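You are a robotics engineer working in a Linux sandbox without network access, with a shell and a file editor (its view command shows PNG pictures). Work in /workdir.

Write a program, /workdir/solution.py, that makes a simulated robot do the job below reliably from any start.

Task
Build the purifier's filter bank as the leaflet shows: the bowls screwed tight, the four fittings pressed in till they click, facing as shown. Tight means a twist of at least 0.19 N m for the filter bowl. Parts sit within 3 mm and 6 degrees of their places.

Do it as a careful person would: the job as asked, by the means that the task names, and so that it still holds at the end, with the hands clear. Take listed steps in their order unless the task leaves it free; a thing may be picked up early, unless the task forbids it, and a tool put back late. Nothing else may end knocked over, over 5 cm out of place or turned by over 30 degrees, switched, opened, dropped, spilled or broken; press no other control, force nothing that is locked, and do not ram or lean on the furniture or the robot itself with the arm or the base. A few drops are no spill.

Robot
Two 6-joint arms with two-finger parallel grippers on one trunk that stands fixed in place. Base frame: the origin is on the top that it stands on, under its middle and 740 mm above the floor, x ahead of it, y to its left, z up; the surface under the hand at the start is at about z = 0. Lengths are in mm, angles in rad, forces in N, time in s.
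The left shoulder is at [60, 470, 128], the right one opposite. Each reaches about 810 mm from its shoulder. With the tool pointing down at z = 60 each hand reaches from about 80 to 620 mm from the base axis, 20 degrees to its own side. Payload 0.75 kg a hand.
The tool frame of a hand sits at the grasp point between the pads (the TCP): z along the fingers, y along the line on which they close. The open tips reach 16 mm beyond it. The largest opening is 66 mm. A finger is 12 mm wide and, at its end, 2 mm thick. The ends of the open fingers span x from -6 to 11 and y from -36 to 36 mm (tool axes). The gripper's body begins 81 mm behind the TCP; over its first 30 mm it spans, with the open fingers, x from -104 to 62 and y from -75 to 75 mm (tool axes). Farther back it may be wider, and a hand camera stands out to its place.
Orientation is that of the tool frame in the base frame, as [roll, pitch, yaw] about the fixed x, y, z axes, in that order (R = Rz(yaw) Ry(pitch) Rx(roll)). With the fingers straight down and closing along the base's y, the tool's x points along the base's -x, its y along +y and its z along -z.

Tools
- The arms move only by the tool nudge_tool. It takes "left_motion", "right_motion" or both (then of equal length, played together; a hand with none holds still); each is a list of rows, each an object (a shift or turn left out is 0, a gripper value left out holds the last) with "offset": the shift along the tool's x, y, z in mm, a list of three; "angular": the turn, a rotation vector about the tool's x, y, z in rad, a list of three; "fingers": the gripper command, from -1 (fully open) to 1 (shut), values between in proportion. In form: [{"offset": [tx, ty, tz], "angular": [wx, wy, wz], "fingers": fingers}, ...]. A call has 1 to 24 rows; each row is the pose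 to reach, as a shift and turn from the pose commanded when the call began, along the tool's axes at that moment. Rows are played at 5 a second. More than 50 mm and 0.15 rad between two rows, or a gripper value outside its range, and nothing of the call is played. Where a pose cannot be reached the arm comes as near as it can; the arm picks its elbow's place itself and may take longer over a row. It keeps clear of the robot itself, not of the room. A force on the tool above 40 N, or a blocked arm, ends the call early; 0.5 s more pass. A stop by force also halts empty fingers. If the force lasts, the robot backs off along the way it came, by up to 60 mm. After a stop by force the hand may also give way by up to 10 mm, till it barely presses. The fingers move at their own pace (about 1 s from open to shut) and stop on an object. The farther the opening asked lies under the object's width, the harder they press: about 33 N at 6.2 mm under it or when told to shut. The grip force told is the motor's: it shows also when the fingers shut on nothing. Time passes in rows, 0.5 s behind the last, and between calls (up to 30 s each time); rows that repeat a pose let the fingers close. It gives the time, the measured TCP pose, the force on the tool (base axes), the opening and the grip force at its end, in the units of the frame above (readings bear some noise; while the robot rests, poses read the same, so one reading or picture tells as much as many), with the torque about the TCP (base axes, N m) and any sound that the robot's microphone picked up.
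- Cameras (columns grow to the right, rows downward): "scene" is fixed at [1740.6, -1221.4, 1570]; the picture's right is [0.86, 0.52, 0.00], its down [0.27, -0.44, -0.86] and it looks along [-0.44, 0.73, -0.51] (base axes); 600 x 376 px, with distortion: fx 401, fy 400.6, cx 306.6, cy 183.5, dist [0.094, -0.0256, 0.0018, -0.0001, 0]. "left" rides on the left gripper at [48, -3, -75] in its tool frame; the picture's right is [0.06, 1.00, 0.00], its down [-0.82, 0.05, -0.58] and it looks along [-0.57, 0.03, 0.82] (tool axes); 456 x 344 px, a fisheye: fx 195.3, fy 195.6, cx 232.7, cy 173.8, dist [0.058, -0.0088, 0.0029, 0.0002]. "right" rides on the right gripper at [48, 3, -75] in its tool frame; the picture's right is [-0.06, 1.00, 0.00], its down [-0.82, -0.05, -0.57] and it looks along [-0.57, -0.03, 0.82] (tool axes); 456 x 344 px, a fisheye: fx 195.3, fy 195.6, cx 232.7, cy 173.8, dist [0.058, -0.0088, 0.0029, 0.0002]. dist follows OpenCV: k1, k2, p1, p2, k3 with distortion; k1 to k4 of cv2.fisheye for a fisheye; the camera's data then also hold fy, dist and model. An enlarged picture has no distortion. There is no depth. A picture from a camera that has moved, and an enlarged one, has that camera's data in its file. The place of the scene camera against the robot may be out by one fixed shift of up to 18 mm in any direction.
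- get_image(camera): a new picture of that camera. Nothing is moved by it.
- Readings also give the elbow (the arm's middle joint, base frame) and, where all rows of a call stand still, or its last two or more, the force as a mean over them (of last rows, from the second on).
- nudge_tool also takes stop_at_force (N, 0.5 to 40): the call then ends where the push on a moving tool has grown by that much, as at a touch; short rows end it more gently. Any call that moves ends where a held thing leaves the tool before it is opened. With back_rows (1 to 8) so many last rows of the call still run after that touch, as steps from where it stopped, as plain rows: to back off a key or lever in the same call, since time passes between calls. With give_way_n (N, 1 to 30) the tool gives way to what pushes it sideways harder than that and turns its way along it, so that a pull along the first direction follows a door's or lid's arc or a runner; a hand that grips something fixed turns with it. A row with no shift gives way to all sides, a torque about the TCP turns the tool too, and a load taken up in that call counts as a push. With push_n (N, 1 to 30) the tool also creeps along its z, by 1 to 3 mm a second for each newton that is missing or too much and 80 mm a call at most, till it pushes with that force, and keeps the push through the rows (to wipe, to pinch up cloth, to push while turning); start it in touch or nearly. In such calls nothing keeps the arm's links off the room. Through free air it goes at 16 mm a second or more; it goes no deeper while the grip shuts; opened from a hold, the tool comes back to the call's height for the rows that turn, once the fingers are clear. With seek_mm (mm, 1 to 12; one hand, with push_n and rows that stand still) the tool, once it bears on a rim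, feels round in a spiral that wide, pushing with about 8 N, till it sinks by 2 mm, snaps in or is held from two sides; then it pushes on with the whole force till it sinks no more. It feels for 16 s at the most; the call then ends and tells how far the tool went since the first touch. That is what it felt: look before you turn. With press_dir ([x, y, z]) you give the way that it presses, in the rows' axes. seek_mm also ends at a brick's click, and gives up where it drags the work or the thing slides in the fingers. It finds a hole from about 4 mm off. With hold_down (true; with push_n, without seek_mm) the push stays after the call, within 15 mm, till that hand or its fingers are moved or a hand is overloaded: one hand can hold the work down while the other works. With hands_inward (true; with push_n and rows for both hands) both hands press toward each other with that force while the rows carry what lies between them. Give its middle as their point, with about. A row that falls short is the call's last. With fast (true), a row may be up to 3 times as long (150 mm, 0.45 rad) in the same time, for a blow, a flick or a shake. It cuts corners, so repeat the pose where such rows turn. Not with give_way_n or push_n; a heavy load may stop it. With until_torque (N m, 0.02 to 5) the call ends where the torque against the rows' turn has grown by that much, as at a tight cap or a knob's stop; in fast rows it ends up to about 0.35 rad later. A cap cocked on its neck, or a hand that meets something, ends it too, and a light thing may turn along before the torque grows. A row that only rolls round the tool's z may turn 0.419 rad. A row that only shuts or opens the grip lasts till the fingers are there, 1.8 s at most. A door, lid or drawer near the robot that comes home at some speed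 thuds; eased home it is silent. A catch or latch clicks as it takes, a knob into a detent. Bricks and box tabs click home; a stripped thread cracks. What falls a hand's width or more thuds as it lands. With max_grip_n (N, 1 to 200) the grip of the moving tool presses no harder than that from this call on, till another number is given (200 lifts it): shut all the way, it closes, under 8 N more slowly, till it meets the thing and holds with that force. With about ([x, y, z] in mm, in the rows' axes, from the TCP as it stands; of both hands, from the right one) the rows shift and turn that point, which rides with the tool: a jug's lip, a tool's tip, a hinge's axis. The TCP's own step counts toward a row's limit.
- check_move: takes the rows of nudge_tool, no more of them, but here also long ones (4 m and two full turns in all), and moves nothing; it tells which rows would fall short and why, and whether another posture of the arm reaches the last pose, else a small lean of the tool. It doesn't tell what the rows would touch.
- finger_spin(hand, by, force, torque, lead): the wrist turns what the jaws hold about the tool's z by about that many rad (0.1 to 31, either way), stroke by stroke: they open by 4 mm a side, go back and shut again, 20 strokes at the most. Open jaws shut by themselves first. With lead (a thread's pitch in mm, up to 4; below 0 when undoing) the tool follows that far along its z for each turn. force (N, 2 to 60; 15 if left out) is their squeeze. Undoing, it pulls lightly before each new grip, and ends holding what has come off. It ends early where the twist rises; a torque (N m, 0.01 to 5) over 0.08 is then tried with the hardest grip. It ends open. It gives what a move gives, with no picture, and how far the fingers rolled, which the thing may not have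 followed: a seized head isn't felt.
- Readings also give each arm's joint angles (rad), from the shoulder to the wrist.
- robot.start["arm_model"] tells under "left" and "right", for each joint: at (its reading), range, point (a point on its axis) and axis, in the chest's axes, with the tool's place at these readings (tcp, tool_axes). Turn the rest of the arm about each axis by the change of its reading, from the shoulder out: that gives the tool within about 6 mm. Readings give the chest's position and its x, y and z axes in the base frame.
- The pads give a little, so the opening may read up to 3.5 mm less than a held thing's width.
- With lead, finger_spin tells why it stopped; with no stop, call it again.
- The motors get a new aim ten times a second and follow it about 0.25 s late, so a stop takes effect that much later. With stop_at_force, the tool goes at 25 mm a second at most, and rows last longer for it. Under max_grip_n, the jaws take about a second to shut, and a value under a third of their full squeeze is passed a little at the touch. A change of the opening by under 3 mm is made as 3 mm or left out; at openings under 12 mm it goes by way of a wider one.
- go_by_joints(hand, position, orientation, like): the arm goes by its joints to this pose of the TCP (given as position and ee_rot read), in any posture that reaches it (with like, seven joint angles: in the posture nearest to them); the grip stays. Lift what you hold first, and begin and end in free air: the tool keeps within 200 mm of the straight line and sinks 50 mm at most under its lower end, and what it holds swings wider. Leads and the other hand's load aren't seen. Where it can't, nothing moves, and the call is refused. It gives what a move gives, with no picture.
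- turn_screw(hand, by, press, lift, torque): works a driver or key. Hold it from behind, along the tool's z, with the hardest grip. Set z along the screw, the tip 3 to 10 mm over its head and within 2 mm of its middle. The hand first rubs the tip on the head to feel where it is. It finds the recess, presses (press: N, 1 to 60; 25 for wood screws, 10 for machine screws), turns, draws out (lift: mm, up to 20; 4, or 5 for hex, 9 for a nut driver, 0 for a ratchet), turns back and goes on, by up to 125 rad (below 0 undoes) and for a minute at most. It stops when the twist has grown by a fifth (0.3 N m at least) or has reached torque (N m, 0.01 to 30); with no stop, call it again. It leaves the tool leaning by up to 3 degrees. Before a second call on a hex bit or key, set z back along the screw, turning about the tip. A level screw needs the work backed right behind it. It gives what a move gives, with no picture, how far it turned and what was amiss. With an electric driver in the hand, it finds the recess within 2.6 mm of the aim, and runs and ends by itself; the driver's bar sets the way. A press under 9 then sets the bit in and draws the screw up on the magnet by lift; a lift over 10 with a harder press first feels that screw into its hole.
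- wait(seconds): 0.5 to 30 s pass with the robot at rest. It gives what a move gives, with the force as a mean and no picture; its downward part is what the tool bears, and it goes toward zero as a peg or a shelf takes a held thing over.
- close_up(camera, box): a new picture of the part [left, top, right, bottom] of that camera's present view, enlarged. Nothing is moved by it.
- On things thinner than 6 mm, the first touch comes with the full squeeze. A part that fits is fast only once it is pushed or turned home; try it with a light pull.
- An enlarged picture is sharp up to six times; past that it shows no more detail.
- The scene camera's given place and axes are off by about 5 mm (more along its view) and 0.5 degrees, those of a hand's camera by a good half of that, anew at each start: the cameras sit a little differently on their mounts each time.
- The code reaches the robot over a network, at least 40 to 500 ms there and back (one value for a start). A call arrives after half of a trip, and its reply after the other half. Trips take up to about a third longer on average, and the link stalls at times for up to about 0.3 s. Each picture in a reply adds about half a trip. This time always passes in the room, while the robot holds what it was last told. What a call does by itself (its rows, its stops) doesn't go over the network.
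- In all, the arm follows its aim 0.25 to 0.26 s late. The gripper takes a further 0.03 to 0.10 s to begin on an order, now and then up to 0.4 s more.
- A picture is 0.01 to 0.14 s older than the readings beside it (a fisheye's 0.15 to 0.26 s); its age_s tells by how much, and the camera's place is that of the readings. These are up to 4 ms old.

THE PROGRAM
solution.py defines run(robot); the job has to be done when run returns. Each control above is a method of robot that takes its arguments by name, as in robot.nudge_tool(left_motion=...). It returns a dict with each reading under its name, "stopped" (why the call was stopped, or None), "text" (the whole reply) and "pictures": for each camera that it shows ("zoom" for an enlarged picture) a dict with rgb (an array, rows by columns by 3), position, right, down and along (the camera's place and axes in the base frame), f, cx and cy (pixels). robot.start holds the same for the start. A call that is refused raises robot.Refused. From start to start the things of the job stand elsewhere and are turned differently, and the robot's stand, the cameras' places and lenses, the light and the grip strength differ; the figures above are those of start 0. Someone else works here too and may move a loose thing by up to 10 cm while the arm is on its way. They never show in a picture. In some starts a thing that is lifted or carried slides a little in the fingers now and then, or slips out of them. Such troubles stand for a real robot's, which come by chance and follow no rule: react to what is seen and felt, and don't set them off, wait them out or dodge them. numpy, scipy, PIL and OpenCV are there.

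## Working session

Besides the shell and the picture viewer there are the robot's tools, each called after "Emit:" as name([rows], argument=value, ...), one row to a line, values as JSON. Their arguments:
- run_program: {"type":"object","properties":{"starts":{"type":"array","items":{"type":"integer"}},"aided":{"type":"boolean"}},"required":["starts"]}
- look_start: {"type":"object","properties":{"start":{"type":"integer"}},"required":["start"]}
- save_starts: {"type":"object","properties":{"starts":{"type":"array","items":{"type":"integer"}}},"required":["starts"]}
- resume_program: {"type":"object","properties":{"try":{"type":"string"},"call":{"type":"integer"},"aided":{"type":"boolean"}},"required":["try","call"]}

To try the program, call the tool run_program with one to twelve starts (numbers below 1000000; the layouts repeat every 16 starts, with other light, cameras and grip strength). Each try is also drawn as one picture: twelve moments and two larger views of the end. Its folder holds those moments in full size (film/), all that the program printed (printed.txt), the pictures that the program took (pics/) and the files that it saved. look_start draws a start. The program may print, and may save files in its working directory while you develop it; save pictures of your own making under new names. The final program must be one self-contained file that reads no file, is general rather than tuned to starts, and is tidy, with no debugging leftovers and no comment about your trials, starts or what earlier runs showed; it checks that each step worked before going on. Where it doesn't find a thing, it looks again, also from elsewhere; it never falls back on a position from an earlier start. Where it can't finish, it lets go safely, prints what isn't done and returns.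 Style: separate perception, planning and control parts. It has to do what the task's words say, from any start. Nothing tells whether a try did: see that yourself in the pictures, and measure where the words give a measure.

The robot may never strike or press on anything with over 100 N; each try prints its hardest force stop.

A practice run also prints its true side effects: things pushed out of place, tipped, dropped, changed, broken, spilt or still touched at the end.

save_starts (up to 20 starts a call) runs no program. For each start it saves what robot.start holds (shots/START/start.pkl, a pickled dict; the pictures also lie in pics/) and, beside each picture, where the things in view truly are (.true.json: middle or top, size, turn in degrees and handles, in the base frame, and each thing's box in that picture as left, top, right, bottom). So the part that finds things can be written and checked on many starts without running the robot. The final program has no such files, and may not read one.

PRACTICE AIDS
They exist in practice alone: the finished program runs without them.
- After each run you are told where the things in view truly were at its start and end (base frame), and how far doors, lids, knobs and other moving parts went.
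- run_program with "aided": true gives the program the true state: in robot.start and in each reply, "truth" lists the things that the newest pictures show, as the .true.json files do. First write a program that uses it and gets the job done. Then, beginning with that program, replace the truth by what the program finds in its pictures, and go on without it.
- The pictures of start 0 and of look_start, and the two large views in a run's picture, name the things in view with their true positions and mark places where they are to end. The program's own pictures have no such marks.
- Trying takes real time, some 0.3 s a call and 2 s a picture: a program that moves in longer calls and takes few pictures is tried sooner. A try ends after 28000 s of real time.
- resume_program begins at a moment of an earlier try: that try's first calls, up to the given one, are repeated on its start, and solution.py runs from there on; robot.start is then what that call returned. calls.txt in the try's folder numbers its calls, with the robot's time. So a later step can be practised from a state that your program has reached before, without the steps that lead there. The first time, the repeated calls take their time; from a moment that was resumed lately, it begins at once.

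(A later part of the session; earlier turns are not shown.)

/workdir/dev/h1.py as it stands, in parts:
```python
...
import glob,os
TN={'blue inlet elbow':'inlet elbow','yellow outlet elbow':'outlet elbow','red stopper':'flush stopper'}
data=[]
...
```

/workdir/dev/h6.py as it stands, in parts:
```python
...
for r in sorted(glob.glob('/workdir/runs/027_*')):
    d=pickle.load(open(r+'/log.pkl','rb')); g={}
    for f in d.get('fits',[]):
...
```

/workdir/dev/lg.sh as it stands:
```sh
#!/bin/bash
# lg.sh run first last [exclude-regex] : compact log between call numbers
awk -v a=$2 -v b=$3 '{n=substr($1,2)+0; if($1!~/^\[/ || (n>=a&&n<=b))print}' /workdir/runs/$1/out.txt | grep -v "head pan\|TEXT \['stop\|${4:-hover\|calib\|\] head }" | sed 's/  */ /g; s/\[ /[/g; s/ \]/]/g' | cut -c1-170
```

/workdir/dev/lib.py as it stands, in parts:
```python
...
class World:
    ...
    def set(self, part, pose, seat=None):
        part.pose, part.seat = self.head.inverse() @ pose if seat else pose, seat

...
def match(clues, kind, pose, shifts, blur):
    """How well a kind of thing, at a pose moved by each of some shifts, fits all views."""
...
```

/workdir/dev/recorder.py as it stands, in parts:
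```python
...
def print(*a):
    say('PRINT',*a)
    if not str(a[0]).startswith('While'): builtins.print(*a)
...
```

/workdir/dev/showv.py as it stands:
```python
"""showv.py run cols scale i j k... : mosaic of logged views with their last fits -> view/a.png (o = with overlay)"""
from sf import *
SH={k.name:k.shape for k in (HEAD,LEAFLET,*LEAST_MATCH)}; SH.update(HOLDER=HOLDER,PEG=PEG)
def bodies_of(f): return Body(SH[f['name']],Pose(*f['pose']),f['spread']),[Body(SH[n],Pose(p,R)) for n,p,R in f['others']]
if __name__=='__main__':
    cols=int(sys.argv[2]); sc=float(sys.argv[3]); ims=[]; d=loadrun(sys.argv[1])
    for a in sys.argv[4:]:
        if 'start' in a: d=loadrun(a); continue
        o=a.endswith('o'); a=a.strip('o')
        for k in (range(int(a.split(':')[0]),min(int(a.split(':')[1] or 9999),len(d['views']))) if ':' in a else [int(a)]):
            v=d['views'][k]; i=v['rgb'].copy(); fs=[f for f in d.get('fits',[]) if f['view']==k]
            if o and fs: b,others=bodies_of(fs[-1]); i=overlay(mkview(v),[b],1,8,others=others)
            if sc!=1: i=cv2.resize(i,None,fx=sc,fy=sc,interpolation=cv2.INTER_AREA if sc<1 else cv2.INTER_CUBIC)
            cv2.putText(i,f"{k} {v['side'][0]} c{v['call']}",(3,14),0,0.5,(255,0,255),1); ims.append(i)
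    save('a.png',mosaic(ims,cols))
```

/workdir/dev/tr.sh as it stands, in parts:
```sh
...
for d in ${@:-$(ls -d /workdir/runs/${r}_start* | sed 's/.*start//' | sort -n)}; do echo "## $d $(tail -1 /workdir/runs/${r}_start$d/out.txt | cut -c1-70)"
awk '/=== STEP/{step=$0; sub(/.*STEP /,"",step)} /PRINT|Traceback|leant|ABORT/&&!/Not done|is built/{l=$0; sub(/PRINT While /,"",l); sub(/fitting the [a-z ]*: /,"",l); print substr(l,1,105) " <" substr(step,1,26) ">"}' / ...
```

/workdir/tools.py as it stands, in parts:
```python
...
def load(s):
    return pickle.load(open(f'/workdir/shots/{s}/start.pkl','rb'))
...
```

Emit:
run_program(starts=[69,70,71,73,75,77,78,79], aided=true)

```text
start 69: the program ran to its end; ended at 813 s after 504 calls; force stops 1, the hardest at 40 N; side effects: none; picture: runs/028_start69/film.png
truly, at the start (base frame, mm): filter head middle [461.0, -27.0, 24.0], turned 101.0 degrees; core tube middle [435.0, 218.0, 52.0], turned 86.0 degrees; rubber seal middle [515.0, 212.0, 9.0], turned 86.0 degrees; sediment cartridge middle [522.0, -255.0, 44.0], turned 90.0 degrees; end cap middle [600.0, -415.0, 11.0], turned 90.0 degrees; core tube middle [441.0, 298.0, 52.0], turned 86.0 degrees; rubber seal middle [521.0, 292.0, 9.0], turned 86.0 degrees; carbon cartridge middle [522.0, -415.0, 44.0], turned 90.0 degrees; end cap middle [600.0, -335.0, 11.0], turned 90.0 degrees; core tube middle [447.0, 378.0, 52.0], turned 86.0 degrees; rubber seal middle [527.0, 372.0, 9.0], turned 86.0 degrees; mineral cartridge middle [522.0, -335.0, 44.0], turned 90.0 degrees; end cap middle [600.0, -255.0, 11.0], turned 90.0 degrees; filter bowl middle [452.0, -431.0, 60.0], turned -104.0 degrees; filter bowl middle [435.0, -335.0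, 60.0], turned 90.0 degrees; filter bowl middle [435.0, -255.0, 60.0], turned 90.0 degrees
truly, at the end (base frame, mm): filter head middle [420.0, -26.0, 24.0], turned 91.0 degrees; core tube middle [434.0, 209.0, 52.0], turned 85.0 degrees; rubber seal middle [513.0, 203.0, 9.0], turned 85.0 degrees; sediment cartridge middle [561.0, -262.0, 23.0], turned 20.0 degrees; end cap middle [601.0, -414.0, 11.0], turned 90.0 degrees; core tube middle [403.0, -108.0, 73.0], turned 19.0 degrees; rubber seal middle [520.0, 282.0, 9.0], turned 85.0 degrees; carbon cartridge middle [523.0, -413.0, 44.0], turned 90.0 degrees; end cap middle [602.0, -334.0, 11.0], turned 90.0 degrees; core tube middle [446.0, 368.0, 52.0], turned 85.0 degrees; rubber seal middle [526.0, 362.0, 9.0], turned 85.0 degrees; mineral cartridge middle [536.0, -349.0, 44.0], turned 86.0 degrees; end cap middle [403.0, -108.0, 119.0], turned 113.0 degrees; filter bowl middle [453.0, -429.0, 60.0], turned -105.0 degrees; filter bowl middle [437.0, -336.0, 60.0], turned 87.0 degrees; filter bowl middle [507.0, -271.0, 32.0], turned 24.0 degrees

start 70: the program ran to its end; ended at 885 s after 406 calls; force stops 0; side effects: none; picture: runs/028_start70/film.png
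truly, at the start (base frame, mm): filter head middle [485.0, 16.0, 24.0], turned 84.0 degrees; core tube middle [424.0, 267.0, 52.0], turned 83.0 degrees; rubber seal middle [503.0, 257.0, 9.0], turned 83.0 degrees; sediment cartridge middle [505.0, -220.0, 44.0], turned 91.0 degrees; end cap middle [585.0, -379.0, 11.0], turned 91.0 degrees; core tube middle [433.0, 346.0, 52.0], turned 83.0 degrees; rubber seal middle [513.0, 337.0, 9.0], turned 83.0 degrees; carbon cartridge middle [507.0, -380.0, 44.0], turned 91.0 degrees; end cap middle [584.0, -299.0, 11.0], turned 91.0 degrees; core tube middle [443.0, 426.0, 52.0], turned 83.0 degrees; rubber seal middle [523.0, 416.0, 9.0], turned 83.0 degrees; mineral cartridge middle [506.0, -300.0, 44.0], turned 91.0 degrees; end cap middle [582.0, -219.0, 11.0], turned 91.0 degrees; filter bowl middle [421.0, -382.0, 60.0], turned 91.0 degrees; filter bowl middle [419.0, -302.0, 60.0], turned 91.0 degrees; filter bowl middle [418.0, -222.0, 60.0], turned 91.0 degrees
truly, at the end (base frame, mm): filter head middle [405.0, 21.0, 24.0], turned 91.0 degrees; core tube middle [421.0, 268.0, 52.0], turned 83.0 degrees; rubber seal middle [500.0, 258.0, 9.0], turned 83.0 degrees; sediment cartridge middle [505.0, -220.0, 44.0], turned 91.0 degrees; end cap middle [585.0, -379.0, 11.0], turned 91.0 degrees; core tube middle [410.0, 282.0, 13.0], turned -38.0 degrees; rubber seal middle [503.0, 339.0, 9.0], turned 83.0 degrees; carbon cartridge middle [507.0, -380.0, 44.0], turned 91.0 degrees; end cap middle [584.0, -299.0, 11.0], turned 91.0 degrees; core tube middle [441.0, 427.0, 52.0], turned 83.0 degrees; rubber seal middle [520.0, 417.0, 9.0], turned 83.0 degrees; mineral cartridge middle [506.0, -300.0, 44.0], turned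 91.0 degrees; end cap middle [582.0, -219.0, 11.0], turned 91.0 degrees; filter bowl middle [421.0, -382.0, 60.0], turned 91.0 degrees; filter bowl middle [419.0, -302.0, 60.0], turned 91.0 degrees; filter bowl middle [418.0, -222.0, 60.0], turned 91.0 degrees

start 71: the program ran to its end; ended at 333 s after 180 calls; force stops 0; side effects: none; picture: runs/028_start71/film.png
truly, at the start (base frame, mm): filter head middle [501.0, 13.0, 24.0], turned 95.0 degrees; core tube middle [440.0, 251.0, 52.0], turned 92.0 degrees; rubber seal middle [520.0, 254.0, 9.0], turned 92.0 degrees; sediment cartridge middle [522.0, -205.0, 44.0], turned 90.0 degrees; end cap middle [600.0, -365.0, 11.0], turned 90.0 degrees; core tube middle [437.0, 331.0, 52.0], turned 92.0 degrees; rubber seal middle [516.0, 334.0, 9.0], turned 92.0 degrees; carbon cartridge middle [522.0, -365.0, 44.0], turned 90.0 degrees; end cap middle [600.0, -285.0, 11.0], turned 90.0 degrees; core tube middle [433.0, 410.0, 52.0], turned 92.0 degrees; rubber seal middle [513.0, 414.0, 9.0], turned 92.0 degrees; mineral cartridge middle [522.0, -285.0, 44.0], turned 90.0 degrees; end cap middle [600.0, -205.0, 11.0], turned 90.0 degrees; filter bowl middle [378.0, -523.0, 28.0], turned -110.0 degrees; filter bowl middle [435.0, -285.0, 60.0], turned 90.0 degrees; filter bowl middle [435.0, -205.0, 60.0], turned 90.0 degrees
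truly, at the end (base frame, mm): filter head middle [410.0, 10.0, 24.0], turned 91.0 degrees; core tube middle [436.0, 249.0, 52.0], turned 93.0 degrees; rubber seal middle [516.0, 253.0, 9.0], turned 93.0 degrees; sediment cartridge middle [522.0, -205.0, 44.0], turned 90.0 degrees; end cap middle [600.0, -365.0, 11.0], turned 90.0 degrees; core tube middle [417.0, 298.0, 52.0], turned 85.0 degrees; rubber seal middle [512.0, 333.0, 9.0], turned 93.0 degrees; carbon cartridge middle [522.0, -365.0, 44.0], turned 90.0 degrees; end cap middle [600.0, -285.0, 11.0], turned 90.0 degrees; core tube middle [428.0, 409.0, 52.0], turned 93.0 degrees; rubber seal middle [508.0, 413.0, 9.0], turned 93.0 degrees; mineral cartridge middle [522.0, -285.0, 44.0], turned 90.0 degrees; end cap middle [600.0, -205.0, 11.0], turned 90.0 degrees; filter bowl middle [378.0, -523.0, 28.0], turned -110.0 degrees; filter bowl middle [435.0, -285.0, 60.0], turned 90.0 degrees; filter bowl middle [435.0, -205.0, 60.0], turned 90.0 degrees

start 73: the program ran to its end; ended at 498 s after 291 calls; force stops 0; side effects: none; picture: runs/028_start73/film.png
truly, at the start (base frame, mm): filter head middle [534.0, 19.0, 24.0], turned 94.0 degrees; core tube middle [454.0, 252.0, 52.0], turned 93.0 degrees; rubber seal middle [534.0, 256.0, 9.0], turned 93.0 degrees; sediment cartridge middle [522.0, -205.0, 44.0], turned 90.0 degrees; end cap middle [600.0, -365.0, 11.0], turned 90.0 degrees; core tube middle [450.0, 332.0, 52.0], turned 93.0 degrees; rubber seal middle [530.0, 336.0, 9.0], turned 93.0 degrees; carbon cartridge middle [522.0, -365.0, 44.0], turned 90.0 degrees; end cap middle [600.0, -285.0, 11.0], turned 90.0 degrees; core tube middle [447.0, 412.0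, 52.0], turned 93.0 degrees; rubber seal middle [526.0, 415.0, 9.0], turned 93.0 degrees; mineral cartridge middle [522.0, -285.0, 44.0], turned 90.0 degrees; end cap middle [600.0, -205.0, 11.0], turned 90.0 degrees; filter bowl middle [482.0, -506.0, 28.0], turned -176.0 degrees; filter bowl middle [435.0, -285.0, 60.0], turned 90.0 degrees; filter bowl middle [435.0, -205.0, 60.0], turned 90.0 degrees
truly, at the end (base frame, mm): filter head middle [413.0, 18.0, 24.0], turned 89.0 degrees; core tube middle [449.0, 252.0, 52.0], turned 93.0 degrees; rubber seal middle [529.0, 256.0, 9.0], turned 93.0 degrees; sediment cartridge middle [522.0, -205.0, 44.0], turned 90.0 degrees; end cap middle [600.0, -365.0, 11.0], turned 90.0 degrees; core tube middle [411.0, 340.0, 20.0], turned 56.0 degrees; rubber seal middle [525.0, 336.0, 9.0], turned 93.0 degrees; carbon cartridge middle [522.0, -365.0, 44.0], turned 90.0 degrees; end cap middle [600.0, -285.0, 11.0], turned 90.0 degrees; core tube middle [442.0, 412.0, 52.0], turned 92.0 degrees; rubber seal middle [522.0, 415.0, 9.0], turned 93.0 degrees; mineral cartridge middle [522.0, -285.0, 44.0], turned 90.0 degrees; end cap middle [600.0, -205.0, 11.0], turned 90.0 degrees; filter bowl middle [482.0, -506.0, 28.0], turned -176.0 degrees; filter bowl middle [435.0, -285.0, 60.0], turned 90.0 degrees; filter bowl middle [435.0, -205.0, 60.0], turned 90.0 degrees

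start 75: the program ran to its end; ended at 831 s after 477 calls; force stops 0; side effects: none; picture: runs/028_start75/film.png
truly, at the start (base frame, mm): filter head middle [454.0, 20.0, 24.0], turned 88.0 degrees; core tube middle [364.0, 262.0, 52.0], turned 85.0 degrees; rubber seal middle [443.0, 255.0, 9.0], turned 85.0 degrees; sediment cartridge middle [472.0, -205.0, 44.0], turned 90.0 degrees; end cap middle [550.0, -365.0, 11.0], turned 90.0 degrees; core tube middle [370.0, 341.0, 52.0], turned 85.0 degrees; rubber seal middle [450.0, 335.0, 9.0], turned 85.0 degrees; carbon cartridge middle [472.0, -365.0, 44.0], turned 90.0 degrees; end cap middle [550.0, -285.0, 11.0], turned 90.0 degrees; core tube middle [376.0, 421.0, 52.0], turned 85.0 degrees; rubber seal middle [456.0, 415.0, 9.0], turned 85.0 degrees; mineral cartridge middle [472.0, -285.0, 44.0], turned 90.0 degrees; end cap middle [550.0, -205.0, 11.0], turned 90.0 degrees; filter bowl middle [425.0, -488.0, 28.0], turned -179.0 degrees; filter bowl middle [385.0, -285.0, 60.0], turned 90.0 degrees; filter bowl middle [385.0, -205.0, 60.0], turned 90.0 degrees
truly, at the end (base frame, mm): filter head middle [405.0, 21.0, 24.0], turned 91.0 degrees; core tube middle [362.0, 262.0, 52.0], turned 85.0 degrees; rubber seal middle [442.0, 256.0, 9.0], turned 85.0 degrees; sediment cartridge middle [472.0, -205.0, 44.0], turned 90.0 degrees; end cap middle [550.0, -365.0, 11.0], turned 90.0 degrees; core tube middle [368.0, 342.0, 52.0], turned 85.0 degrees; rubber seal middle [448.0, 336.0, 9.0], turned 85.0 degrees; carbon cartridge middle [472.0, -365.0, 44.0], turned 90.0 degrees; end cap middle [550.0, -285.0, 11.0], turned 90.0 degrees; core tube middle [506.0, 114.0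, 9.0], turned -8.0 degrees; mineral cartridge middle [472.0, -285.0, 44.0], turned 90.0 degrees; end cap middle [550.0, -205.0, 11.0], turned 90.0 degrees; filter bowl middle [425.0, -488.0, 28.0], turned -179.0 degrees; filter bowl middle [385.0, -285.0, 60.0], turned 90.0 degrees; filter bowl middle [385.0, -205.0, 60.0], turned 90.0 degrees; outlet elbow middle [513.0, 320.0, 12.0], turned 93.0 degrees

start 77: the program ran to its end; ended at 740 s after 442 calls; force stops 0; side effects: none; picture: runs/028_start77/film.png
truly, at the start (base frame, mm): filter head middle [513.0, 20.0, 24.0], turned 80.0 degrees; core tube middle [439.0, 260.0, 52.0], turned 85.0 degrees; rubber seal middle [519.0, 253.0, 9.0], turned 85.0 degrees; sediment cartridge middle [522.0, -205.0, 44.0], turned 90.0 degrees; end cap middle [600.0, -365.0, 11.0], turned 90.0 degrees; core tube middle [446.0, 340.0, 52.0], turned 85.0 degrees; rubber seal middle [526.0, 333.0, 9.0], turned 85.0 degrees; carbon cartridge middle [522.0, -365.0, 44.0], turned 90.0 degrees; end cap middle [600.0, -285.0, 11.0], turned 90.0 degrees; core tube middle [454.0, 420.0, 52.0], turned 85.0 degrees; rubber seal middle [533.0, 412.0, 9.0], turned 85.0 degrees; mineral cartridge middle [522.0, -285.0, 44.0], turned 90.0 degrees; end cap middle [600.0, -205.0, 11.0], turned 90.0 degrees; filter bowl middle [458.0, -458.0, 28.0], turned 179.0 degrees; filter bowl middle [435.0, -285.0, 60.0], turned 90.0 degrees; filter bowl middle [435.0, -205.0, 60.0], turned 90.0 degrees
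truly, at the end (base frame, mm): filter head middle [422.0, 27.0, 24.0], turned 89.0 degrees; core tube middle [404.0, -55.0, 73.0], turned 87.0 degrees; rubber seal middle [516.0, 254.0, 9.0], turned 85.0 degrees; sediment cartridge middle [405.0, -55.0, 65.0], turned 27.0 degrees; end cap middle [600.0, -365.0, 11.0], turned 90.0 degrees; core tube middle [444.0, 341.0, 52.0], turned 85.0 degrees; rubber seal middle [523.0, 334.0, 9.0], turned 85.0 degrees; carbon cartridge middle [522.0, -365.0, 44.0], turned 90.0 degrees; end cap middle [404.0, -55.0, 121.0], turned 122.0 degrees; core tube middle [451.0, 421.0, 52.0], turned 85.0 degrees; rubber seal middle [531.0, 413.0, 9.0], turned 85.0 degrees; mineral cartridge middle [522.0, -285.0, 44.0], turned 90.0 degrees; end cap middle [600.0, -205.0, 11.0], turned 90.0 degrees; filter bowl middle [458.0, -458.0, 28.0], turned 179.0 degrees; filter bowl middle [403.0, -55.0, 89.0], turned 70.0 degrees; filter bowl middle [435.0, -205.0, 60.0], turned 90.0 degrees

start 78: the program ran to its end; ended at 659 s after 332 calls; force stops 0; side effects: none; picture: runs/028_start78/film.png
truly, at the start (base frame, mm): filter head middle [404.0, -28.0, 24.0], turned 92.0 degrees; core tube middle [359.0, 208.0, 52.0], turned 89.0 degrees; rubber seal middle [439.0, 206.0, 9.0], turned 89.0 degrees; sediment cartridge middle [472.0, -255.0, 44.0], turned 90.0 degrees; end cap middle [550.0, -415.0, 11.0], turned 90.0 degrees; core tube middle [360.0, 288.0, 52.0], turned 89.0 degrees; rubber seal middle [440.0, 286.0, 9.0], turned 89.0 degrees; carbon cartridge middle [472.0, -415.0, 44.0], turned 90.0 degrees; end cap middle [550.0, -335.0, 11.0], turned 90.0 degrees; core tube middle [361.0, 368.0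, 52.0], turned 89.0 degrees; rubber seal middle [441.0, 366.0, 9.0], turned 89.0 degrees; mineral cartridge middle [472.0, -335.0, 44.0], turned 90.0 degrees; end cap middle [550.0, -255.0, 11.0], turned 90.0 degrees; filter bowl middle [425.0, -516.0, 28.0], turned -29.0 degrees; filter bowl middle [385.0, -335.0, 60.0], turned 90.0 degrees; filter bowl middle [385.0, -255.0, 60.0], turned 90.0 degrees
truly, at the end (base frame, mm): filter head middle [404.0, -28.0, 24.0], turned 92.0 degrees; core tube middle [385.0, 227.0, 13.0], turned 177.0 degrees; rubber seal middle [435.0, 206.0, 9.0], turned 89.0 degrees; sediment cartridge middle [472.0, -255.0, 44.0], turned 90.0 degrees; end cap middle [550.0, -415.0, 11.0], turned 90.0 degrees; core tube middle [357.0, 287.0, 52.0], turned 89.0 degrees; rubber seal middle [437.0, 286.0, 9.0], turned 89.0 degrees; carbon cartridge middle [472.0, -415.0, 44.0], turned 90.0 degrees; end cap middle [550.0, -335.0, 11.0], turned 90.0 degrees; core tube middle [359.0, 367.0, 52.0], turned 89.0 degrees; rubber seal middle [439.0, 366.0, 9.0], turned 89.0 degrees; mineral cartridge middle [472.0, -335.0, 44.0], turned 90.0 degrees; end cap middle [550.0, -255.0, 11.0], turned 90.0 degrees; filter bowl middle [425.0, -516.0, 28.0], turned -29.0 degrees; filter bowl middle [385.0, -335.0, 60.0], turned 90.0 degrees; filter bowl middle [385.0, -255.0, 60.0], turned 90.0 degrees

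start 79: the program ran to its end; ended at 926 s after 545 calls; force stops 0; side effects: fb bowl0 on the floor; picture: runs/028_start79/film.png
truly, at the start (base frame, mm): filter head middle [443.0, 27.0, 24.0], turned 93.0 degrees; core tube middle [440.0, 261.0, 52.0], turned 93.0 degrees; rubber seal middle [520.0, 265.0, 9.0], turned 93.0 degrees; sediment cartridge middle [511.0, -227.0, 44.0], turned 92.0 degrees; end cap middle [593.0, -384.0, 11.0], turned 92.0 degrees; core tube middle [435.0, 341.0, 52.0], turned 93.0 degrees; rubber seal middle [515.0, 345.0, 9.0], turned 93.0 degrees; carbon cartridge middle [515.0, -387.0, 44.0], turned 92.0 degrees; end cap middle [591.0, -304.0, 11.0], turned 92.0 degrees; core tube middle [430.0, 420.0, 52.0], turned 93.0 degrees; rubber seal middle [510.0, 425.0, 9.0], turned 93.0 degrees; mineral cartridge middle [513.0, -307.0, 44.0], turned 92.0 degrees; end cap middle [589.0, -224.0, 11.0], turned 92.0 degrees; filter bowl middle [447.0, -482.0, 28.0], turned -135.0 degrees; filter bowl middle [426.0, -309.0, 60.0], turned 92.0 degrees; filter bowl middle [424.0, -229.0, 60.0], turned 92.0 degrees
truly, at the end (base frame, mm): filter head middle [399.0, 26.0, 24.0], turned 90.0 degrees; core tube middle [437.0, 261.0, 52.0], turned 93.0 degrees; sediment cartridge middle [511.0, -226.0, 44.0], turned 92.0 degrees; end cap middle [594.0, -384.0, 11.0], turned 92.0 degrees; core tube middle [433.0, 341.0, 52.0], turned 93.0 degrees; carbon cartridge middle [516.0, -386.0, 44.0], turned 92.0 degrees; end cap middle [592.0, -304.0, 11.0], turned 92.0 degrees; core tube middle [381.0, 108.0, 73.0], turned 57.0 degrees; rubber seal middle [508.0, 426.0, 9.0], turned 93.0 degrees; mineral cartridge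 middle [382.0, 108.0, 65.0], turned -49.0 degrees; end cap middle [381.0, 109.0, 119.0], turned 63.0 degrees; filter bowl middle [512.0, -896.0, -712.0], turned -159.0 degrees; filter bowl middle [427.0, -308.0, 60.0], turned 92.0 degrees; filter bowl middle [424.0, -228.0, 60.0], turned 92.0 degrees; outlet elbow middle [579.0, 333.0, 12.0], turned 119.0 degrees; pressure gauge middle [558.0, 374.0, 13.0], turned 22.0 degrees
```

```bash
cd /workdir; for d in runs/028_*; do echo "## $d"; grep -h "RESULT\|Traceback" $d/out.txt | sed 's/RESULT //' | cut -c1-110 | tr '\n' ';'; echo; done
```

```text
## runs/028_start69
[88 186s] FAILED pressure gauge fitting the pressure gauge does not work out;[109 219s] FAILED yellow outlet elbow fitting the yellow outlet elbow does not work out;[355 583s] FAILED red stopper fitting the red stopper does not work out;[407 662s] ok core tube;[425 694s] FAILED sediment cartridge fitting the sediment cartridge does not work out;[481 777s] ok end cap;[504 813s] FAILED filter bowl fitting the filter bowl does not work out;
## runs/028_start70
[186 418s] FAILED blue inlet elbow the blue inlet elbow is not found;[333 771s] FAILED pressure gauge the pressure gauge is not found;[388 855s] ok red stopper;[406 884s] FAILED core tube fitting the core tube does not work out;
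## runs/028_start71
[84 183s] FAILED blue inlet elbow fitting the blue inlet elbow does not work out;[136 264s] ok pressure gauge;[157 300s] FAILED yellow outlet elbow fitting the yellow outlet elbow does not work out;[180 333s] FAILED core tube fitting the core tube does not work out;
## runs/028_start73
[117 214s] ok pressure gauge;[139 247s] FAILED yellow outlet elbow fitting the yellow outlet elbow does not work out;[270 466s] FAILED red stopper the red stopper is not found;[291 498s] FAILED core tube fitting the core tube does not work out;
## runs/028_start75
[184 389s] FAILED blue inlet elbow the blue inlet elbow is not found;[203 424s] FAILED yellow outlet elbow fitting the yellow outlet elbow does not work out;[270 523s] ok red stopper;[477 831s] FAILED core tube fitting the core tube does not work out;
## runs/028_start77
[93 212s] FAILED blue inlet elbow fitting the blue inlet elbow does not work out;[140 292s] ok pressure gauge;[161 332s] FAILED yellow outlet elbow fitting the yellow outlet elbow does not work out;[211 405s] ok core tube;[334 576s] ok sediment cartridge;[381 646s] ok end cap;[442 739s] ok filter bowl;
## runs/028_start78
[165 326s] FAILED blue inlet elbow the blue inlet elbow is not found;[290 598s] FAILED pressure gauge the pressure gauge is not found;[312 634s] FAILED yellow outlet elbow fitting the yellow outlet elbow does not work out;[332 659s] FAILED core tube fitting the core tube does not work out;
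## runs/028_start79
[196 457s] FAILED pressure gauge the pressure gauge is not found;[218 494s] FAILED yellow outlet elbow fitting the yellow outlet elbow does not work out;[265 553s] ok red stopper;[313 615s] ok core tube;[469 809s] ok mineral cartridge;[523 884s] ok end cap;[545 926s] FAILED filter bowl fitting the filter bowl does not work out;
```

```bash
cd /workdir; cat > dev/dr.py <<'E'
"""dr.py RUN: per drop: where it truly landed, what was found, troubles"""
import sys,re,glob,pickle,collections,numpy as np
TN={'blue inlet elbow':'inlet elbow','yellow outlet elbow':'outlet elbow','red stopper':'flush stopper'}
for r in sorted(glob.glob(f'/workdir/runs/{sys.argv[1]}_*')):
    d=pickle.load(open(r+'/log.pkl','rb')); L=open(r+'/out.txt').read().split('\n'); cur=None
    for l in L:
        m=re.match(r'\[(\d+) (\d+)s\] (.*)',l)
        if not m: continue
        c,t=int(m[1]),m[3]
        if t.startswith('DROPPED'):
            name=re.match(r'DROPPED (.*?) \[',t)[1]; cur=dict(name=name,c=c,tr=collections.Counter(),moves=0,found=[])
        elif cur and t.startswith('PRINT While'): cur['tr'][re.sub(r'the '+cur['name'],'it',t.split(': ',1)[1])[:34]]+=1
        elif cur and t.startswith('MOVE'): cur['moves']+=1
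        elif cur and t.startswith('found') and '[(' in t: cur['found'].append(re.sub(r'[() ]|\.(?=[,\]])','',t[t.index('[('):]))
        elif cur and t.startswith('RESULT'):
            n=TN.get(cur['name'],cur['name']); pre=[tuple(x['centre']) for e in d['log'][:cur['c']-4] for x in e[2].get('truth') or [] if x['name']==n]
            new=[x for e in d['log'][cur['c']+1:c] for x in e[2].get('truth') or [] if x['name']==n and not any(np.linalg.norm(np.subtract(x['centre'],p))<8 for p in set(pre))]
            del cur['tr']['test drop.']
            print(r[-2:],f"c{cur['c']}",cur['name'][:13],t.split()[1],'true',(np.int32(new[0]['centre']).tolist(),new[0]['tilt']) if new else None,'found',cur['found'][:1],len(cur['found']),'moves',cur['moves'],dict(cur['tr'])); cur=None
E
python3 dev/dr.py 028 | sed "s/'//g; s/, /,/g"; echo; grep -h -B3 "held thing left" runs/0{12,15,24,25,27}_*/out.txt | grep "PRINT\|load " | grep -B1 PRINT | grep -o "fitting the [a-z ]*: stopped in row [0-9]*" | sort | uniq -c
```

```text
69 c80 pressure gaug FAILED true None found [[0.33,[617,312,10],0.0]] 1 moves 0 {there is no way to get it to its s: 15}
69 c103 yellow outlet FAILED true None found [[0.18,[639,297,10],0.0]] 1 moves 0 {there is no way to get it to its s: 15}
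69 c124 red stopper FAILED true None found [[0.47,[506,215,6],1.0]] 3 moves 14 {there is no way to get it to its s: 1,it is not where it should be.: 3,it was hard to see.: 9,it has turned.: 1}
69 c369 core tube ok true ([436,265,52],0) found [[0.57,[439,264,4],1.0]] 1 moves 1 {}
69 c419 sediment cart FAILED true ([559,-263,23],90) found [[0.5,[576,-300,21],0.0]] 1 moves 0 {there is no way to get it to its s: 15}
69 c437 end cap ok true ([590,-234,11],0) found [[0.65,[593,-234,4],1.0]] 1 moves 2 {the right hand has met something.: 1}
69 c496 filter bowl FAILED true ([507,-271,32],91) found [[0.25,[474,-322,28],0.0]] 1 moves 0 {there is no way to get it to its s: 15}
70 c79 blue inlet el FAILED true None found [[0.38,[553,527,10],0.0]] 3 moves 0 {}
70 c202 pressure gaug FAILED true None found [[0.31,[544,352,10],0.0]] 7 moves 0 {}
70 c350 red stopper ok true None found [[0.57,[573,214,6],1.0]] 1 moves 1 {}
70 c400 core tube FAILED true ([410,282,13],90) found [[0.47,[380,244,11],0.0]] 1 moves 0 {there is no way to get it to its s: 15}
71 c78 blue inlet el FAILED true None found [[0.31,[572,377,10],0.0]] 1 moves 0 {there is no way to get it to its s: 15}
71 c97 pressure gaug ok true None found [[0.52,[586,345,6],1.0]] 1 moves 1 {}
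71 c151 yellow outlet FAILED true None found [[0.28,[562,284,10],0.0]] 1 moves 0 {there is no way to get it to its s: 15}
71 c174 core tube FAILED true ([417,298,52],0) found [[0.54,[410,148,11],0.0]] 1 moves 0 {there is no way to get it to its s: 15}
73 c79 pressure gaug ok true None found [[0.47,[593,351,6],1.0]] 1 moves 1 {}
73 c133 yellow outlet FAILED true None found [[0.38,[600,298,10],0.0]] 1 moves 0 {there is no way to get it to its s: 15}
73 c155 red stopper FAILED true None found [[0.46,[524,264,6],1.0]] 4 moves 0 {}
73 c285 core tube FAILED true ([411,340,20],81) found [[0.5,[333,254,11],0.0]] 1 moves 0 {there is no way to get it to its s: 15}
75 c77 blue inlet el FAILED true None found [[0.22,[556,389,10],0.0]] 3 moves 0 {}
75 c197 yellow outlet FAILED true None found [[0.32,[498,306,10],0.0]] 1 moves 0 {there is no way to get it to its s: 15}
75 c216 red stopper ok true None found [[0.37,[503,139,11],0.0]] 2 moves 2 {it is not where it should be.: 1}
75 c284 core tube FAILED true ([317,443,21],105) found [[0.48,[368,435,11],0.0]] 2 moves 13 {there is no way to get it to its s: 1,the left hand has met something.: 9,it was held askew.: 1}
77 c81 blue inlet el FAILED true None found [[0.26,[597,435,10],0.0]] 2 moves 0 {there is no way to get it to its s: 15}
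77 c105 pressure gaug ok true None found [[0.52,[601,350,6],1.0]] 1 moves 1 {}
77 c155 yellow outlet FAILED true None found [[0.27,[638,297,10],0.0]] 1 moves 0 {there is no way to get it to its s: 15}
77 c175 core tube ok true ([428,242,52],0) found [[0.64,[433,246,4],1.0]] 1 moves 1 {}
77 c226 sediment cart ok true ([501,-210,44],0) found [[0.76,[513,-203,4],1.0]] 1 moves 5 {}
77 c350 end cap ok true ([583,-267,11],0) found [[0.74,[596,-260,4],1.0]] 1 moves 1 {}
77 c394 filter bowl ok true ([452,-259,60],0) found [[0.53,[465,-253,4],1.0]] 1 moves 1 {}
78 c63 blue inlet el FAILED true None found [[0.21,[522,394,10],0.0]] 2 moves 0 {}
78 c179 pressure gaug FAILED true None found [[0.35,[544,237,10],0.0]] 4 moves 0 {}
78 c306 yellow outlet FAILED true None found [[0.35,[502,197,10],0.0]] 1 moves 0 {there is no way to get it to its s: 15}
78 c326 core tube FAILED true ([385,227,13],90) found [[0.59,[387,178,11],0.0]] 1 moves 0 {there is no way to get it to its s: 15}
79 c77 pressure gaug FAILED true None found [[0.3,[536,312,10],0.0]] 6 moves 0 {}
79 c212 yellow outlet FAILED true None found [[0.22,[575,314,10],0.0]] 1 moves 0 {there is no way to get it to its s: 15}
79 c231 red stopper ok true None found [[0.6,[588,232,6],1.0]] 1 moves 1 {}
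79 c279 core tube ok true ([437,397,52],0) found [[0.58,[444,396,4],1.0]] 1 moves 1 {}
79 c326 mineral cartr ok true ([475,-354,23],90) found [[0.58,[460,-392,21],0.0]] 1 moves 7 {there is no way to get it to its s: 1}
79 c484 end cap ok true ([379,108,138],1) found [[0.75,[597,-228,4],1.0]] 1 moves 1 {}
79 c535 filter bowl FAILED true ([512,-896,-712],91) found [[0.29,[489,-401,28],0.0]] 1 moves 0 {there is no way to get it to its s: 15}

      2 fitting the filter bowl: stopped in row 5
      1 fitting the pressure gauge: stopped in row 5
      1 fitting the rubber seal: stopped in row 4
      2 fitting the rubber seal: stopped in row 5
```

```bash
cd /workdir; cat > dev/slips.py <<'E'
import glob,pickle,re,numpy as np
for r in sorted(glob.glob('/workdir/runs/0*')):
    try: txt=open(r+'/out.txt').read()
    except Exception: continue
    if 'held thing left' not in txt or '/028' in r: continue
    d=pickle.load(open(r+'/log.pkl','rb')); L=d['log']
    for i,e in enumerate(L):
        s=e[2].get('stopped') or ''
        if 'held thing left' in s:
            side='left' if 'left hand' in s else 'right'; p0=np.array([x for x in L[:i] if side+'_position' in x[2]][-1][2][side+'_position']); p1=np.array(e[2][side+'_position'])
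            name=re.findall(r'\] \s*load ([a-z ]*?) \d',txt[:txt.index(f'[{i+1} ')]); name=name[-1] if name else '?'; n=name.split()[-1]
            pre={tuple(x['centre']) for y in L[:i] for x in y[2].get('truth') or [] if n in x['name'] and 'tray' not in x['name']}
            new=[x for y in L[i+1:i+12] for x in y[2].get('truth') or [] if n in x['name'] and 'tray' not in x['name'] and not any(np.linalg.norm(np.subtract(x['centre'],p))<6 for p in pre)]
            print(r[14:],i+1,name,s[11:17],'from',p0.round().astype(int),'moved',(p1-p0).round().astype(int),e[2].get('heard'),'->',(np.int32(new[0]['centre']).tolist(),new[0]['tilt']) if new else None)
E
python3 dev/slips.py; for r in 012 015 024 025 027; do echo -n "$r: "; cat runs/${r}_*/out.txt | grep -c "at grasp"; done; python3 - <<'E'
import json,glob,numpy as np
for f in sorted(glob.glob('/workdir/shots/*/pics/*scene.true.json'))[:60:6]:
    T=json.load(open(f)); T=T if isinstance(T,list) else T.get('things',T)
    out=[]
    for tn,names in (('filter fittings tray',('core tube','rubber seal','inlet elbow','outlet elbow','pressure gauge','flush stopper')),('filter bowl tray',('sediment cartridge','carbon cartridge','mineral cartridge','end cap','filter bowl'))):
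        t=[x for x in T if x['name']==tn]
        if not t: continue
        t=t[0]; a=np.radians(t['yaw']-90); R=np.array([[np.cos(a),-np.sin(a)],[np.sin(a),np.cos(a)]])
        out.append(f"{t['size']} {t['yaw']} "+' '.join(x['name'][:2]+str(((np.array(x['centre'][:2])-t['centre'][:2])@R).round().astype(int).tolist()).replace(' ','') for x in T if x['name'] in names))
    print(f.split('/')[3],' || '.join(out))
    if len(out)==2 and f.split('/')[3] in('3','7'): break
E
```

```text
012: 0
015: 67
024: 192
025: 78
027: 226
0 
14 
49 
54 
6 
65 Traceback (most recent call last):
  File "/workdir/dev/slips.py", line 11, in <module>
    name=re.findall(r'\] \s*load ([a-z ]*?) \d',txt[:txt.index(f'[{i+1} ')]); name=name[-1] if name else '?'; n=name.split()[-1]
                                                     ~~~~~~~~~^^^^^^^^^^^^
ValueError: substring not found
```

```bash
cd /workdir; sed -i "s/txt\[:txt.index(f'\[{i+1} ')\]/txt[:txt.index(f'[{i+1} ') if f'[{i+1} ' in txt else None]/" dev/slips.py; python3 dev/slips.py; cat > dev/trays.py <<'E'
import glob,pickle,numpy as np
for r in sorted(glob.glob('/workdir/runs/027_*')):
    d=pickle.load(open(r+'/log.pkl','rb')); T={}
    for v in d['views'][:22]:
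        for x in v['truth'] or []: T[x['name'],tuple(np.round(np.array(x['centre'])/20))]=x
    T=list(T.values()); out=[]
    for tn,names in (('filter fittings tray',('core tube','rubber seal','inlet elbow','outlet elbow','pressure gauge','flush stopper')),('filter bowl tray',('sediment cartridge','carbon cartridge','mineral cartridge','end cap','filter bowl'))):
        t=[x for x in T if x['name']==tn]
        if not t: continue
        t=t[0]; a=np.radians(t['yaw']-90); R=np.array([[np.cos(a),-np.sin(a)],[np.sin(a),np.cos(a)]])
        out.append(f"{np.int32(t['size']).tolist()} {t['yaw']:.0f} "+' '.join(sorted(x['name'][:3]+str(((np.array(x['centre'][:2])-t['centre'][:2])@R).round().astype(int).tolist()).replace(' ','') for x in T if x['name'] in names)))
    print(r[-2:],' || '.join(out))
E
python3 dev/trays.py | head -5
```

```text
011_start0 95 ? row 4  from [443 195  25] moved [-5 -1 17] None -> None
014_start5 421 rubber seal row 6  from [402  62 136] moved [ 1 -2 10] None -> None
021_start5 12 filter bowl row 5  from [ 452 -431  135] moved [  8  34 106] None -> None
023_start5 13 filter bowl row 6  from [ 437 -257  138] moved [ 7 63 99] thud -> ([523, -183, 35], 99)
024_start16 1167 blue inlet elbow row 13 from [ 476 -122  243] moved [-156 -321   55] thud -> None
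024_start30 1161 blue inlet elbow row 13 from [ 443 -150   70] moved [ -92 -262  210] thud -> None
025_start43 462 rubber seal row 5  from [460 425  25] moved [ 0  0 32] None -> None
025_start46 87 blue inlet elbow row 5  from [532 324  68] moved [-2  0 31] None -> None
027_start45 239 core tube row 5  from [517 255  20] moved [ 0  0 31] None -> None
027_start46 205 rubber seal row 4  from [440 208  52] moved [ -1   0 115] None -> ([441, 193, 9], 0)
027_start63 629 filter bowl row 5  from [ 425 -307  137] moved [ -2  -2 155] thud -> ([504, -346, 32], 91)
027_start65 796 filter bowl row 5  from [ 430 -289  104] moved [ 0  1 34] None -> None
32 
45 
46 
53 
54 
```

```bash
cd /workdir; sed -i "s/    for v in d\['views'\]\[:22\]:/    for v in [dict(truth=e[2].get('truth')) for e in d['log'][:62]]:/" dev/trays.py; python3 dev/trays.py | head -4; python3 - <<'E'
import pickle,glob
n=0
for r in sorted(glob.glob('/workdir/runs/02[478]_*')):
    d=pickle.load(open(r+'/log.pkl','rb'))
    ts={x['name']:x for e in d['log'] for x in e[2].get('truth') or [] if 'tray' in x['name']}
    if ts and n<4: n+=1; print(r[-11:],[(k,v['centre'],v['size'],v['yaw']) for k,v in ts.items()])
E
ls shots/0/pics; cd dev; python3 showv.py 027_start55 4 0.75 13:21
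```

```text
32 
45 
46 
53 
027_start55 [('filter fittings tray', [519.0, 335.0, 10.0], [250.0, 270.0, 20.0], 93.0), ('filter bowl tray', [520.0, -285.0, 7.0], [250.0, 270.0, 14.0], 90.0), ('clothes tray', [430.0, -400.0, -157.0], [250.0, 350.0, 18.0], 90.0)]
000_left.json
000_left.png
000_left.true.json
000_right.json
000_right.png
000_right.true.json
000_scene.json
000_scene.png
000_scene.true.json
```

View /workdir/view/a.png

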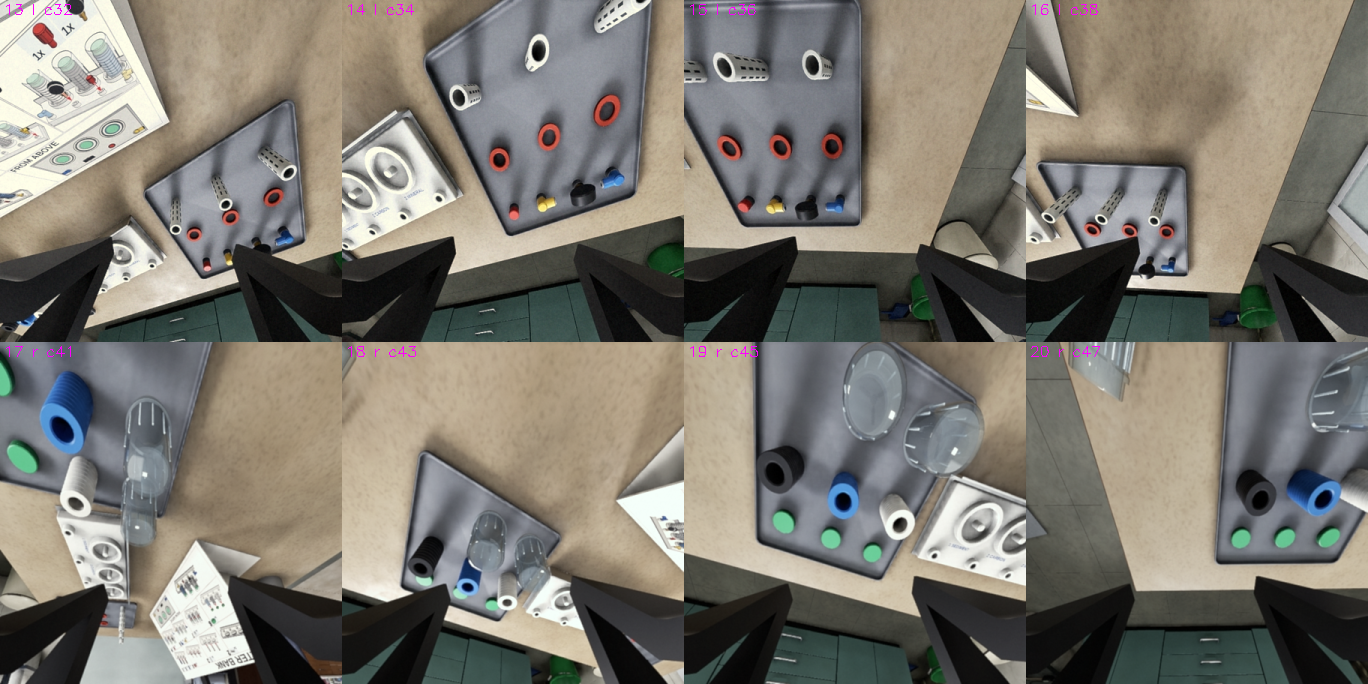

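```bash
cd /workdir; for r in "70 80 100" "70 203 222" "75 78 95" "78 64 80" "78 180 196" "79 78 96" "69 125 150" "73 156 175"; do set -- $r; echo "## $1"; bash dev/lg.sh 028_start$1 $2 $3 "\] head \|\] loose\|seated" | head -7 | cut -c1-130; done
```

```text
## 70
[83 183s] found blue inlet elbow 1 [((0.38), ([553., 527., 10.]), (0.0))]
[85 188s] fit blue inlet elbow 30 0 193 0.26 [-5.2 -0.2 -1.2 -0. 0.4 3.1] match 0.14
[87 192s] fit blue inlet elbow 31 0 196 0.23 [-3.5 0.1 -0.4 0.7 -0.4 6.6] match 0.19
[89 196s] fit blue inlet elbow 32 0 210 0.22 [-3.5 1.8 0.7 -0.8 -0.7 4.6] match 0.13
[89 196s] found blue inlet elbow 1 [((0.31), ([558., 537., 10.]), (0.0))]
[91 201s] fit blue inlet elbow 33 0 187 0.21 [5.2 1.7 -0.1 0.4 -0.3 -8.2] match 0.0
[93 204s] fit blue inlet elbow 34 0 201 0.25 [-2.2 2.4 0.5 0.2 0.1 0.4] match 0.07
## 70
[206 454s] found pressure gauge 1 []
[210 466s] found pressure gauge 1 []
[214 479s] found pressure gauge 1 [((0.31), ([544., 352., 10.]), (0.0))]
[216 485s] fit pressure gauge 90 0 170 0.26 [5. -6.4 2. 0.4 -0.1 -7.6] match 0.06
[218 488s] fit pressure gauge 91 0 167 0.22 [-1.9 2.5 -1. 0.9 0.9 6.6] match 0.06
[220 492s] fit pressure gauge 92 0 182 0.27 [5.5 1. 1.6 0.1 -1.2 2.1] match 0.07
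[220 492s] found pressure gauge 1 []
## 75
[81 168s] found blue inlet elbow 1 [((0.22), ([556., 389., 10.]), (0.0))]
[83 174s] fit blue inlet elbow 30 0 194 0.21 [-0.3 -3.4 -0.1 0.5 -0.2 7.] match 0.17
[85 176s] fit blue inlet elbow 31 0 174 0.22 [-6.5 1.3 -1. -0. 0. 1.7] match 0.09
[87 180s] fit blue inlet elbow 32 0 221 0.21 [0.2 3.9 -0.2 -0.1 0.1 -5.6] match 0.22
[87 180s] found blue inlet elbow 1 [((0.19), ([597., 384., 10.]), (0.0))]
[89 185s] fit blue inlet elbow 33 0 204 0.23 [1.4 1.7 0. 0.4 -0.1 4.] match 0.04
[91 188s] fit blue inlet elbow 34 0 140 0.24 [0.9 1.4 -0.4 -0. 0.1 1.1] match 0.02
## 78
[67 135s] found blue inlet elbow 1 [((0.21), ([522., 394., 10.]), (0.0))]
[69 140s] fit blue inlet elbow 27 0 198 0.27 [-0.6 0.9 1.1 0.2 0.2 -0.8] match 0.16
[71 142s] fit blue inlet elbow 28 0 209 0.26 [2. -1.1 0.5 0.2 0.5 -4.3] match 0.08
[73 146s] fit blue inlet elbow 29 0 191 0.27 [4.1 3.4 0.2 -0.5 -1.3 4.2] match 0.16
[73 146s] found blue inlet elbow 1 [((0.14), ([494., 434., 10.]), (0.0))]
[75 150s] fit blue inlet elbow 30 0 181 0.19 [-4.8 3.7 0.4 0. -0.2 2.1] match 0.07
[77 152s] fit blue inlet elbow 31 0 194 0.19 [-0.3 0.2 -1.2 0.2 0.3 1.6] match 0.03
## 78
[183 354s] found pressure gauge 1 [((0.35), ([544., 237., 10.]), (0.0))]
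[185 361s] fit pressure gauge 80 0 125 0.18 [0.8 0.1 -0.5 1. 0. -0.4] match 0.12
[187 363s] fit pressure gauge 81 0 141 0.16 [1.2 1.2 1. -0.1 0.1 -0.9] match 0.12
[189 367s] fit pressure gauge 82 0 125 0.14 [1.4 -1.2 -0. -0.1 -0.2 -0.1] match 0.03
[189 367s] found pressure gauge 1 []
[193 376s] found pressure gauge 1 []
## 79
[81 167s] found pressure gauge 1 []
[85 180s] found pressure gauge 1 []
[89 192s] found pressure gauge 1 [((0.3), ([536., 312., 10.]), (0.0))]
[91 199s] fit pressure gauge 35 0 181 0.21 [4.2 -0.8 -0.5 -0.4 -0.1 -1.8] match 0.0
[93 202s] fit pressure gauge 36 0 183 0.19 [2.1 -3.4 -0.9 -0.5 0.7 0.1] match 0.0
[95 206s] fit pressure gauge 37 0 168 0.21 [3.6 0.2 0.8 -0.7 0.5 -1.7] match 0.0
[95 206s] found pressure gauge 1 []
## 69
[128 246s] found red stopper 1 [((0.47), ([506., 215., 6.]), (1.0))]
[130 250s] fit red stopper 43 0 95 0.4 [-0.7 1.3 0.5 -0.1 -0.1 0.] match 0.2
[132 252s] fit red stopper 44 0 89 0.39 [-0.8 -4.2 -0.8 0. 0. 0.] match 0.11
[134 256s] fit red stopper 45 0 92 0.38 [3.3 4.8 0.7 0. -0.1 0.] match 0.15
[134 256s] found red stopper 1 [((0.38), ([512., 289., 6.]), (1.0))]
[136 260s] fit red stopper 46 0 92 0.43 [1. 5.1 0.7 -0. -0. 0.] match 0.13
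[138 263s] fit red stopper 47 0 92 0.39 [1.6 -0.5 0.5 0. -0.1 0.] match 0.11
## 73
[159 273s] found red stopper 1 [((0.46), ([524., 264., 6.]), (1.0))]
[161 277s] fit red stopper 51 0 100 0.42 [-1.1 1. 1.3 -0. 0.1 0.] match 0.18
[163 279s] fit red stopper 52 0 103 0.45 [-1.5 -3.8 1.3 0.1 0. 0.] match 0.15
[165 283s] fit red stopper 53 0 97 0.4 [1.1 4. 0.8 -0.1 0.2 0.] match 0.12
[165 283s] found red stopper 1 [((0.38), ([519., 338., 6.]), (1.0))]
[167 286s] fit red stopper 54 0 98 0.41 [-0.8 4.8 1. -0.1 0. 0.] match 0.14
[169 289s] fit red stopper 55 0 102 0.38 [-0.3 0.1 1. 0.1 -0.1 0.] match 0.18
```

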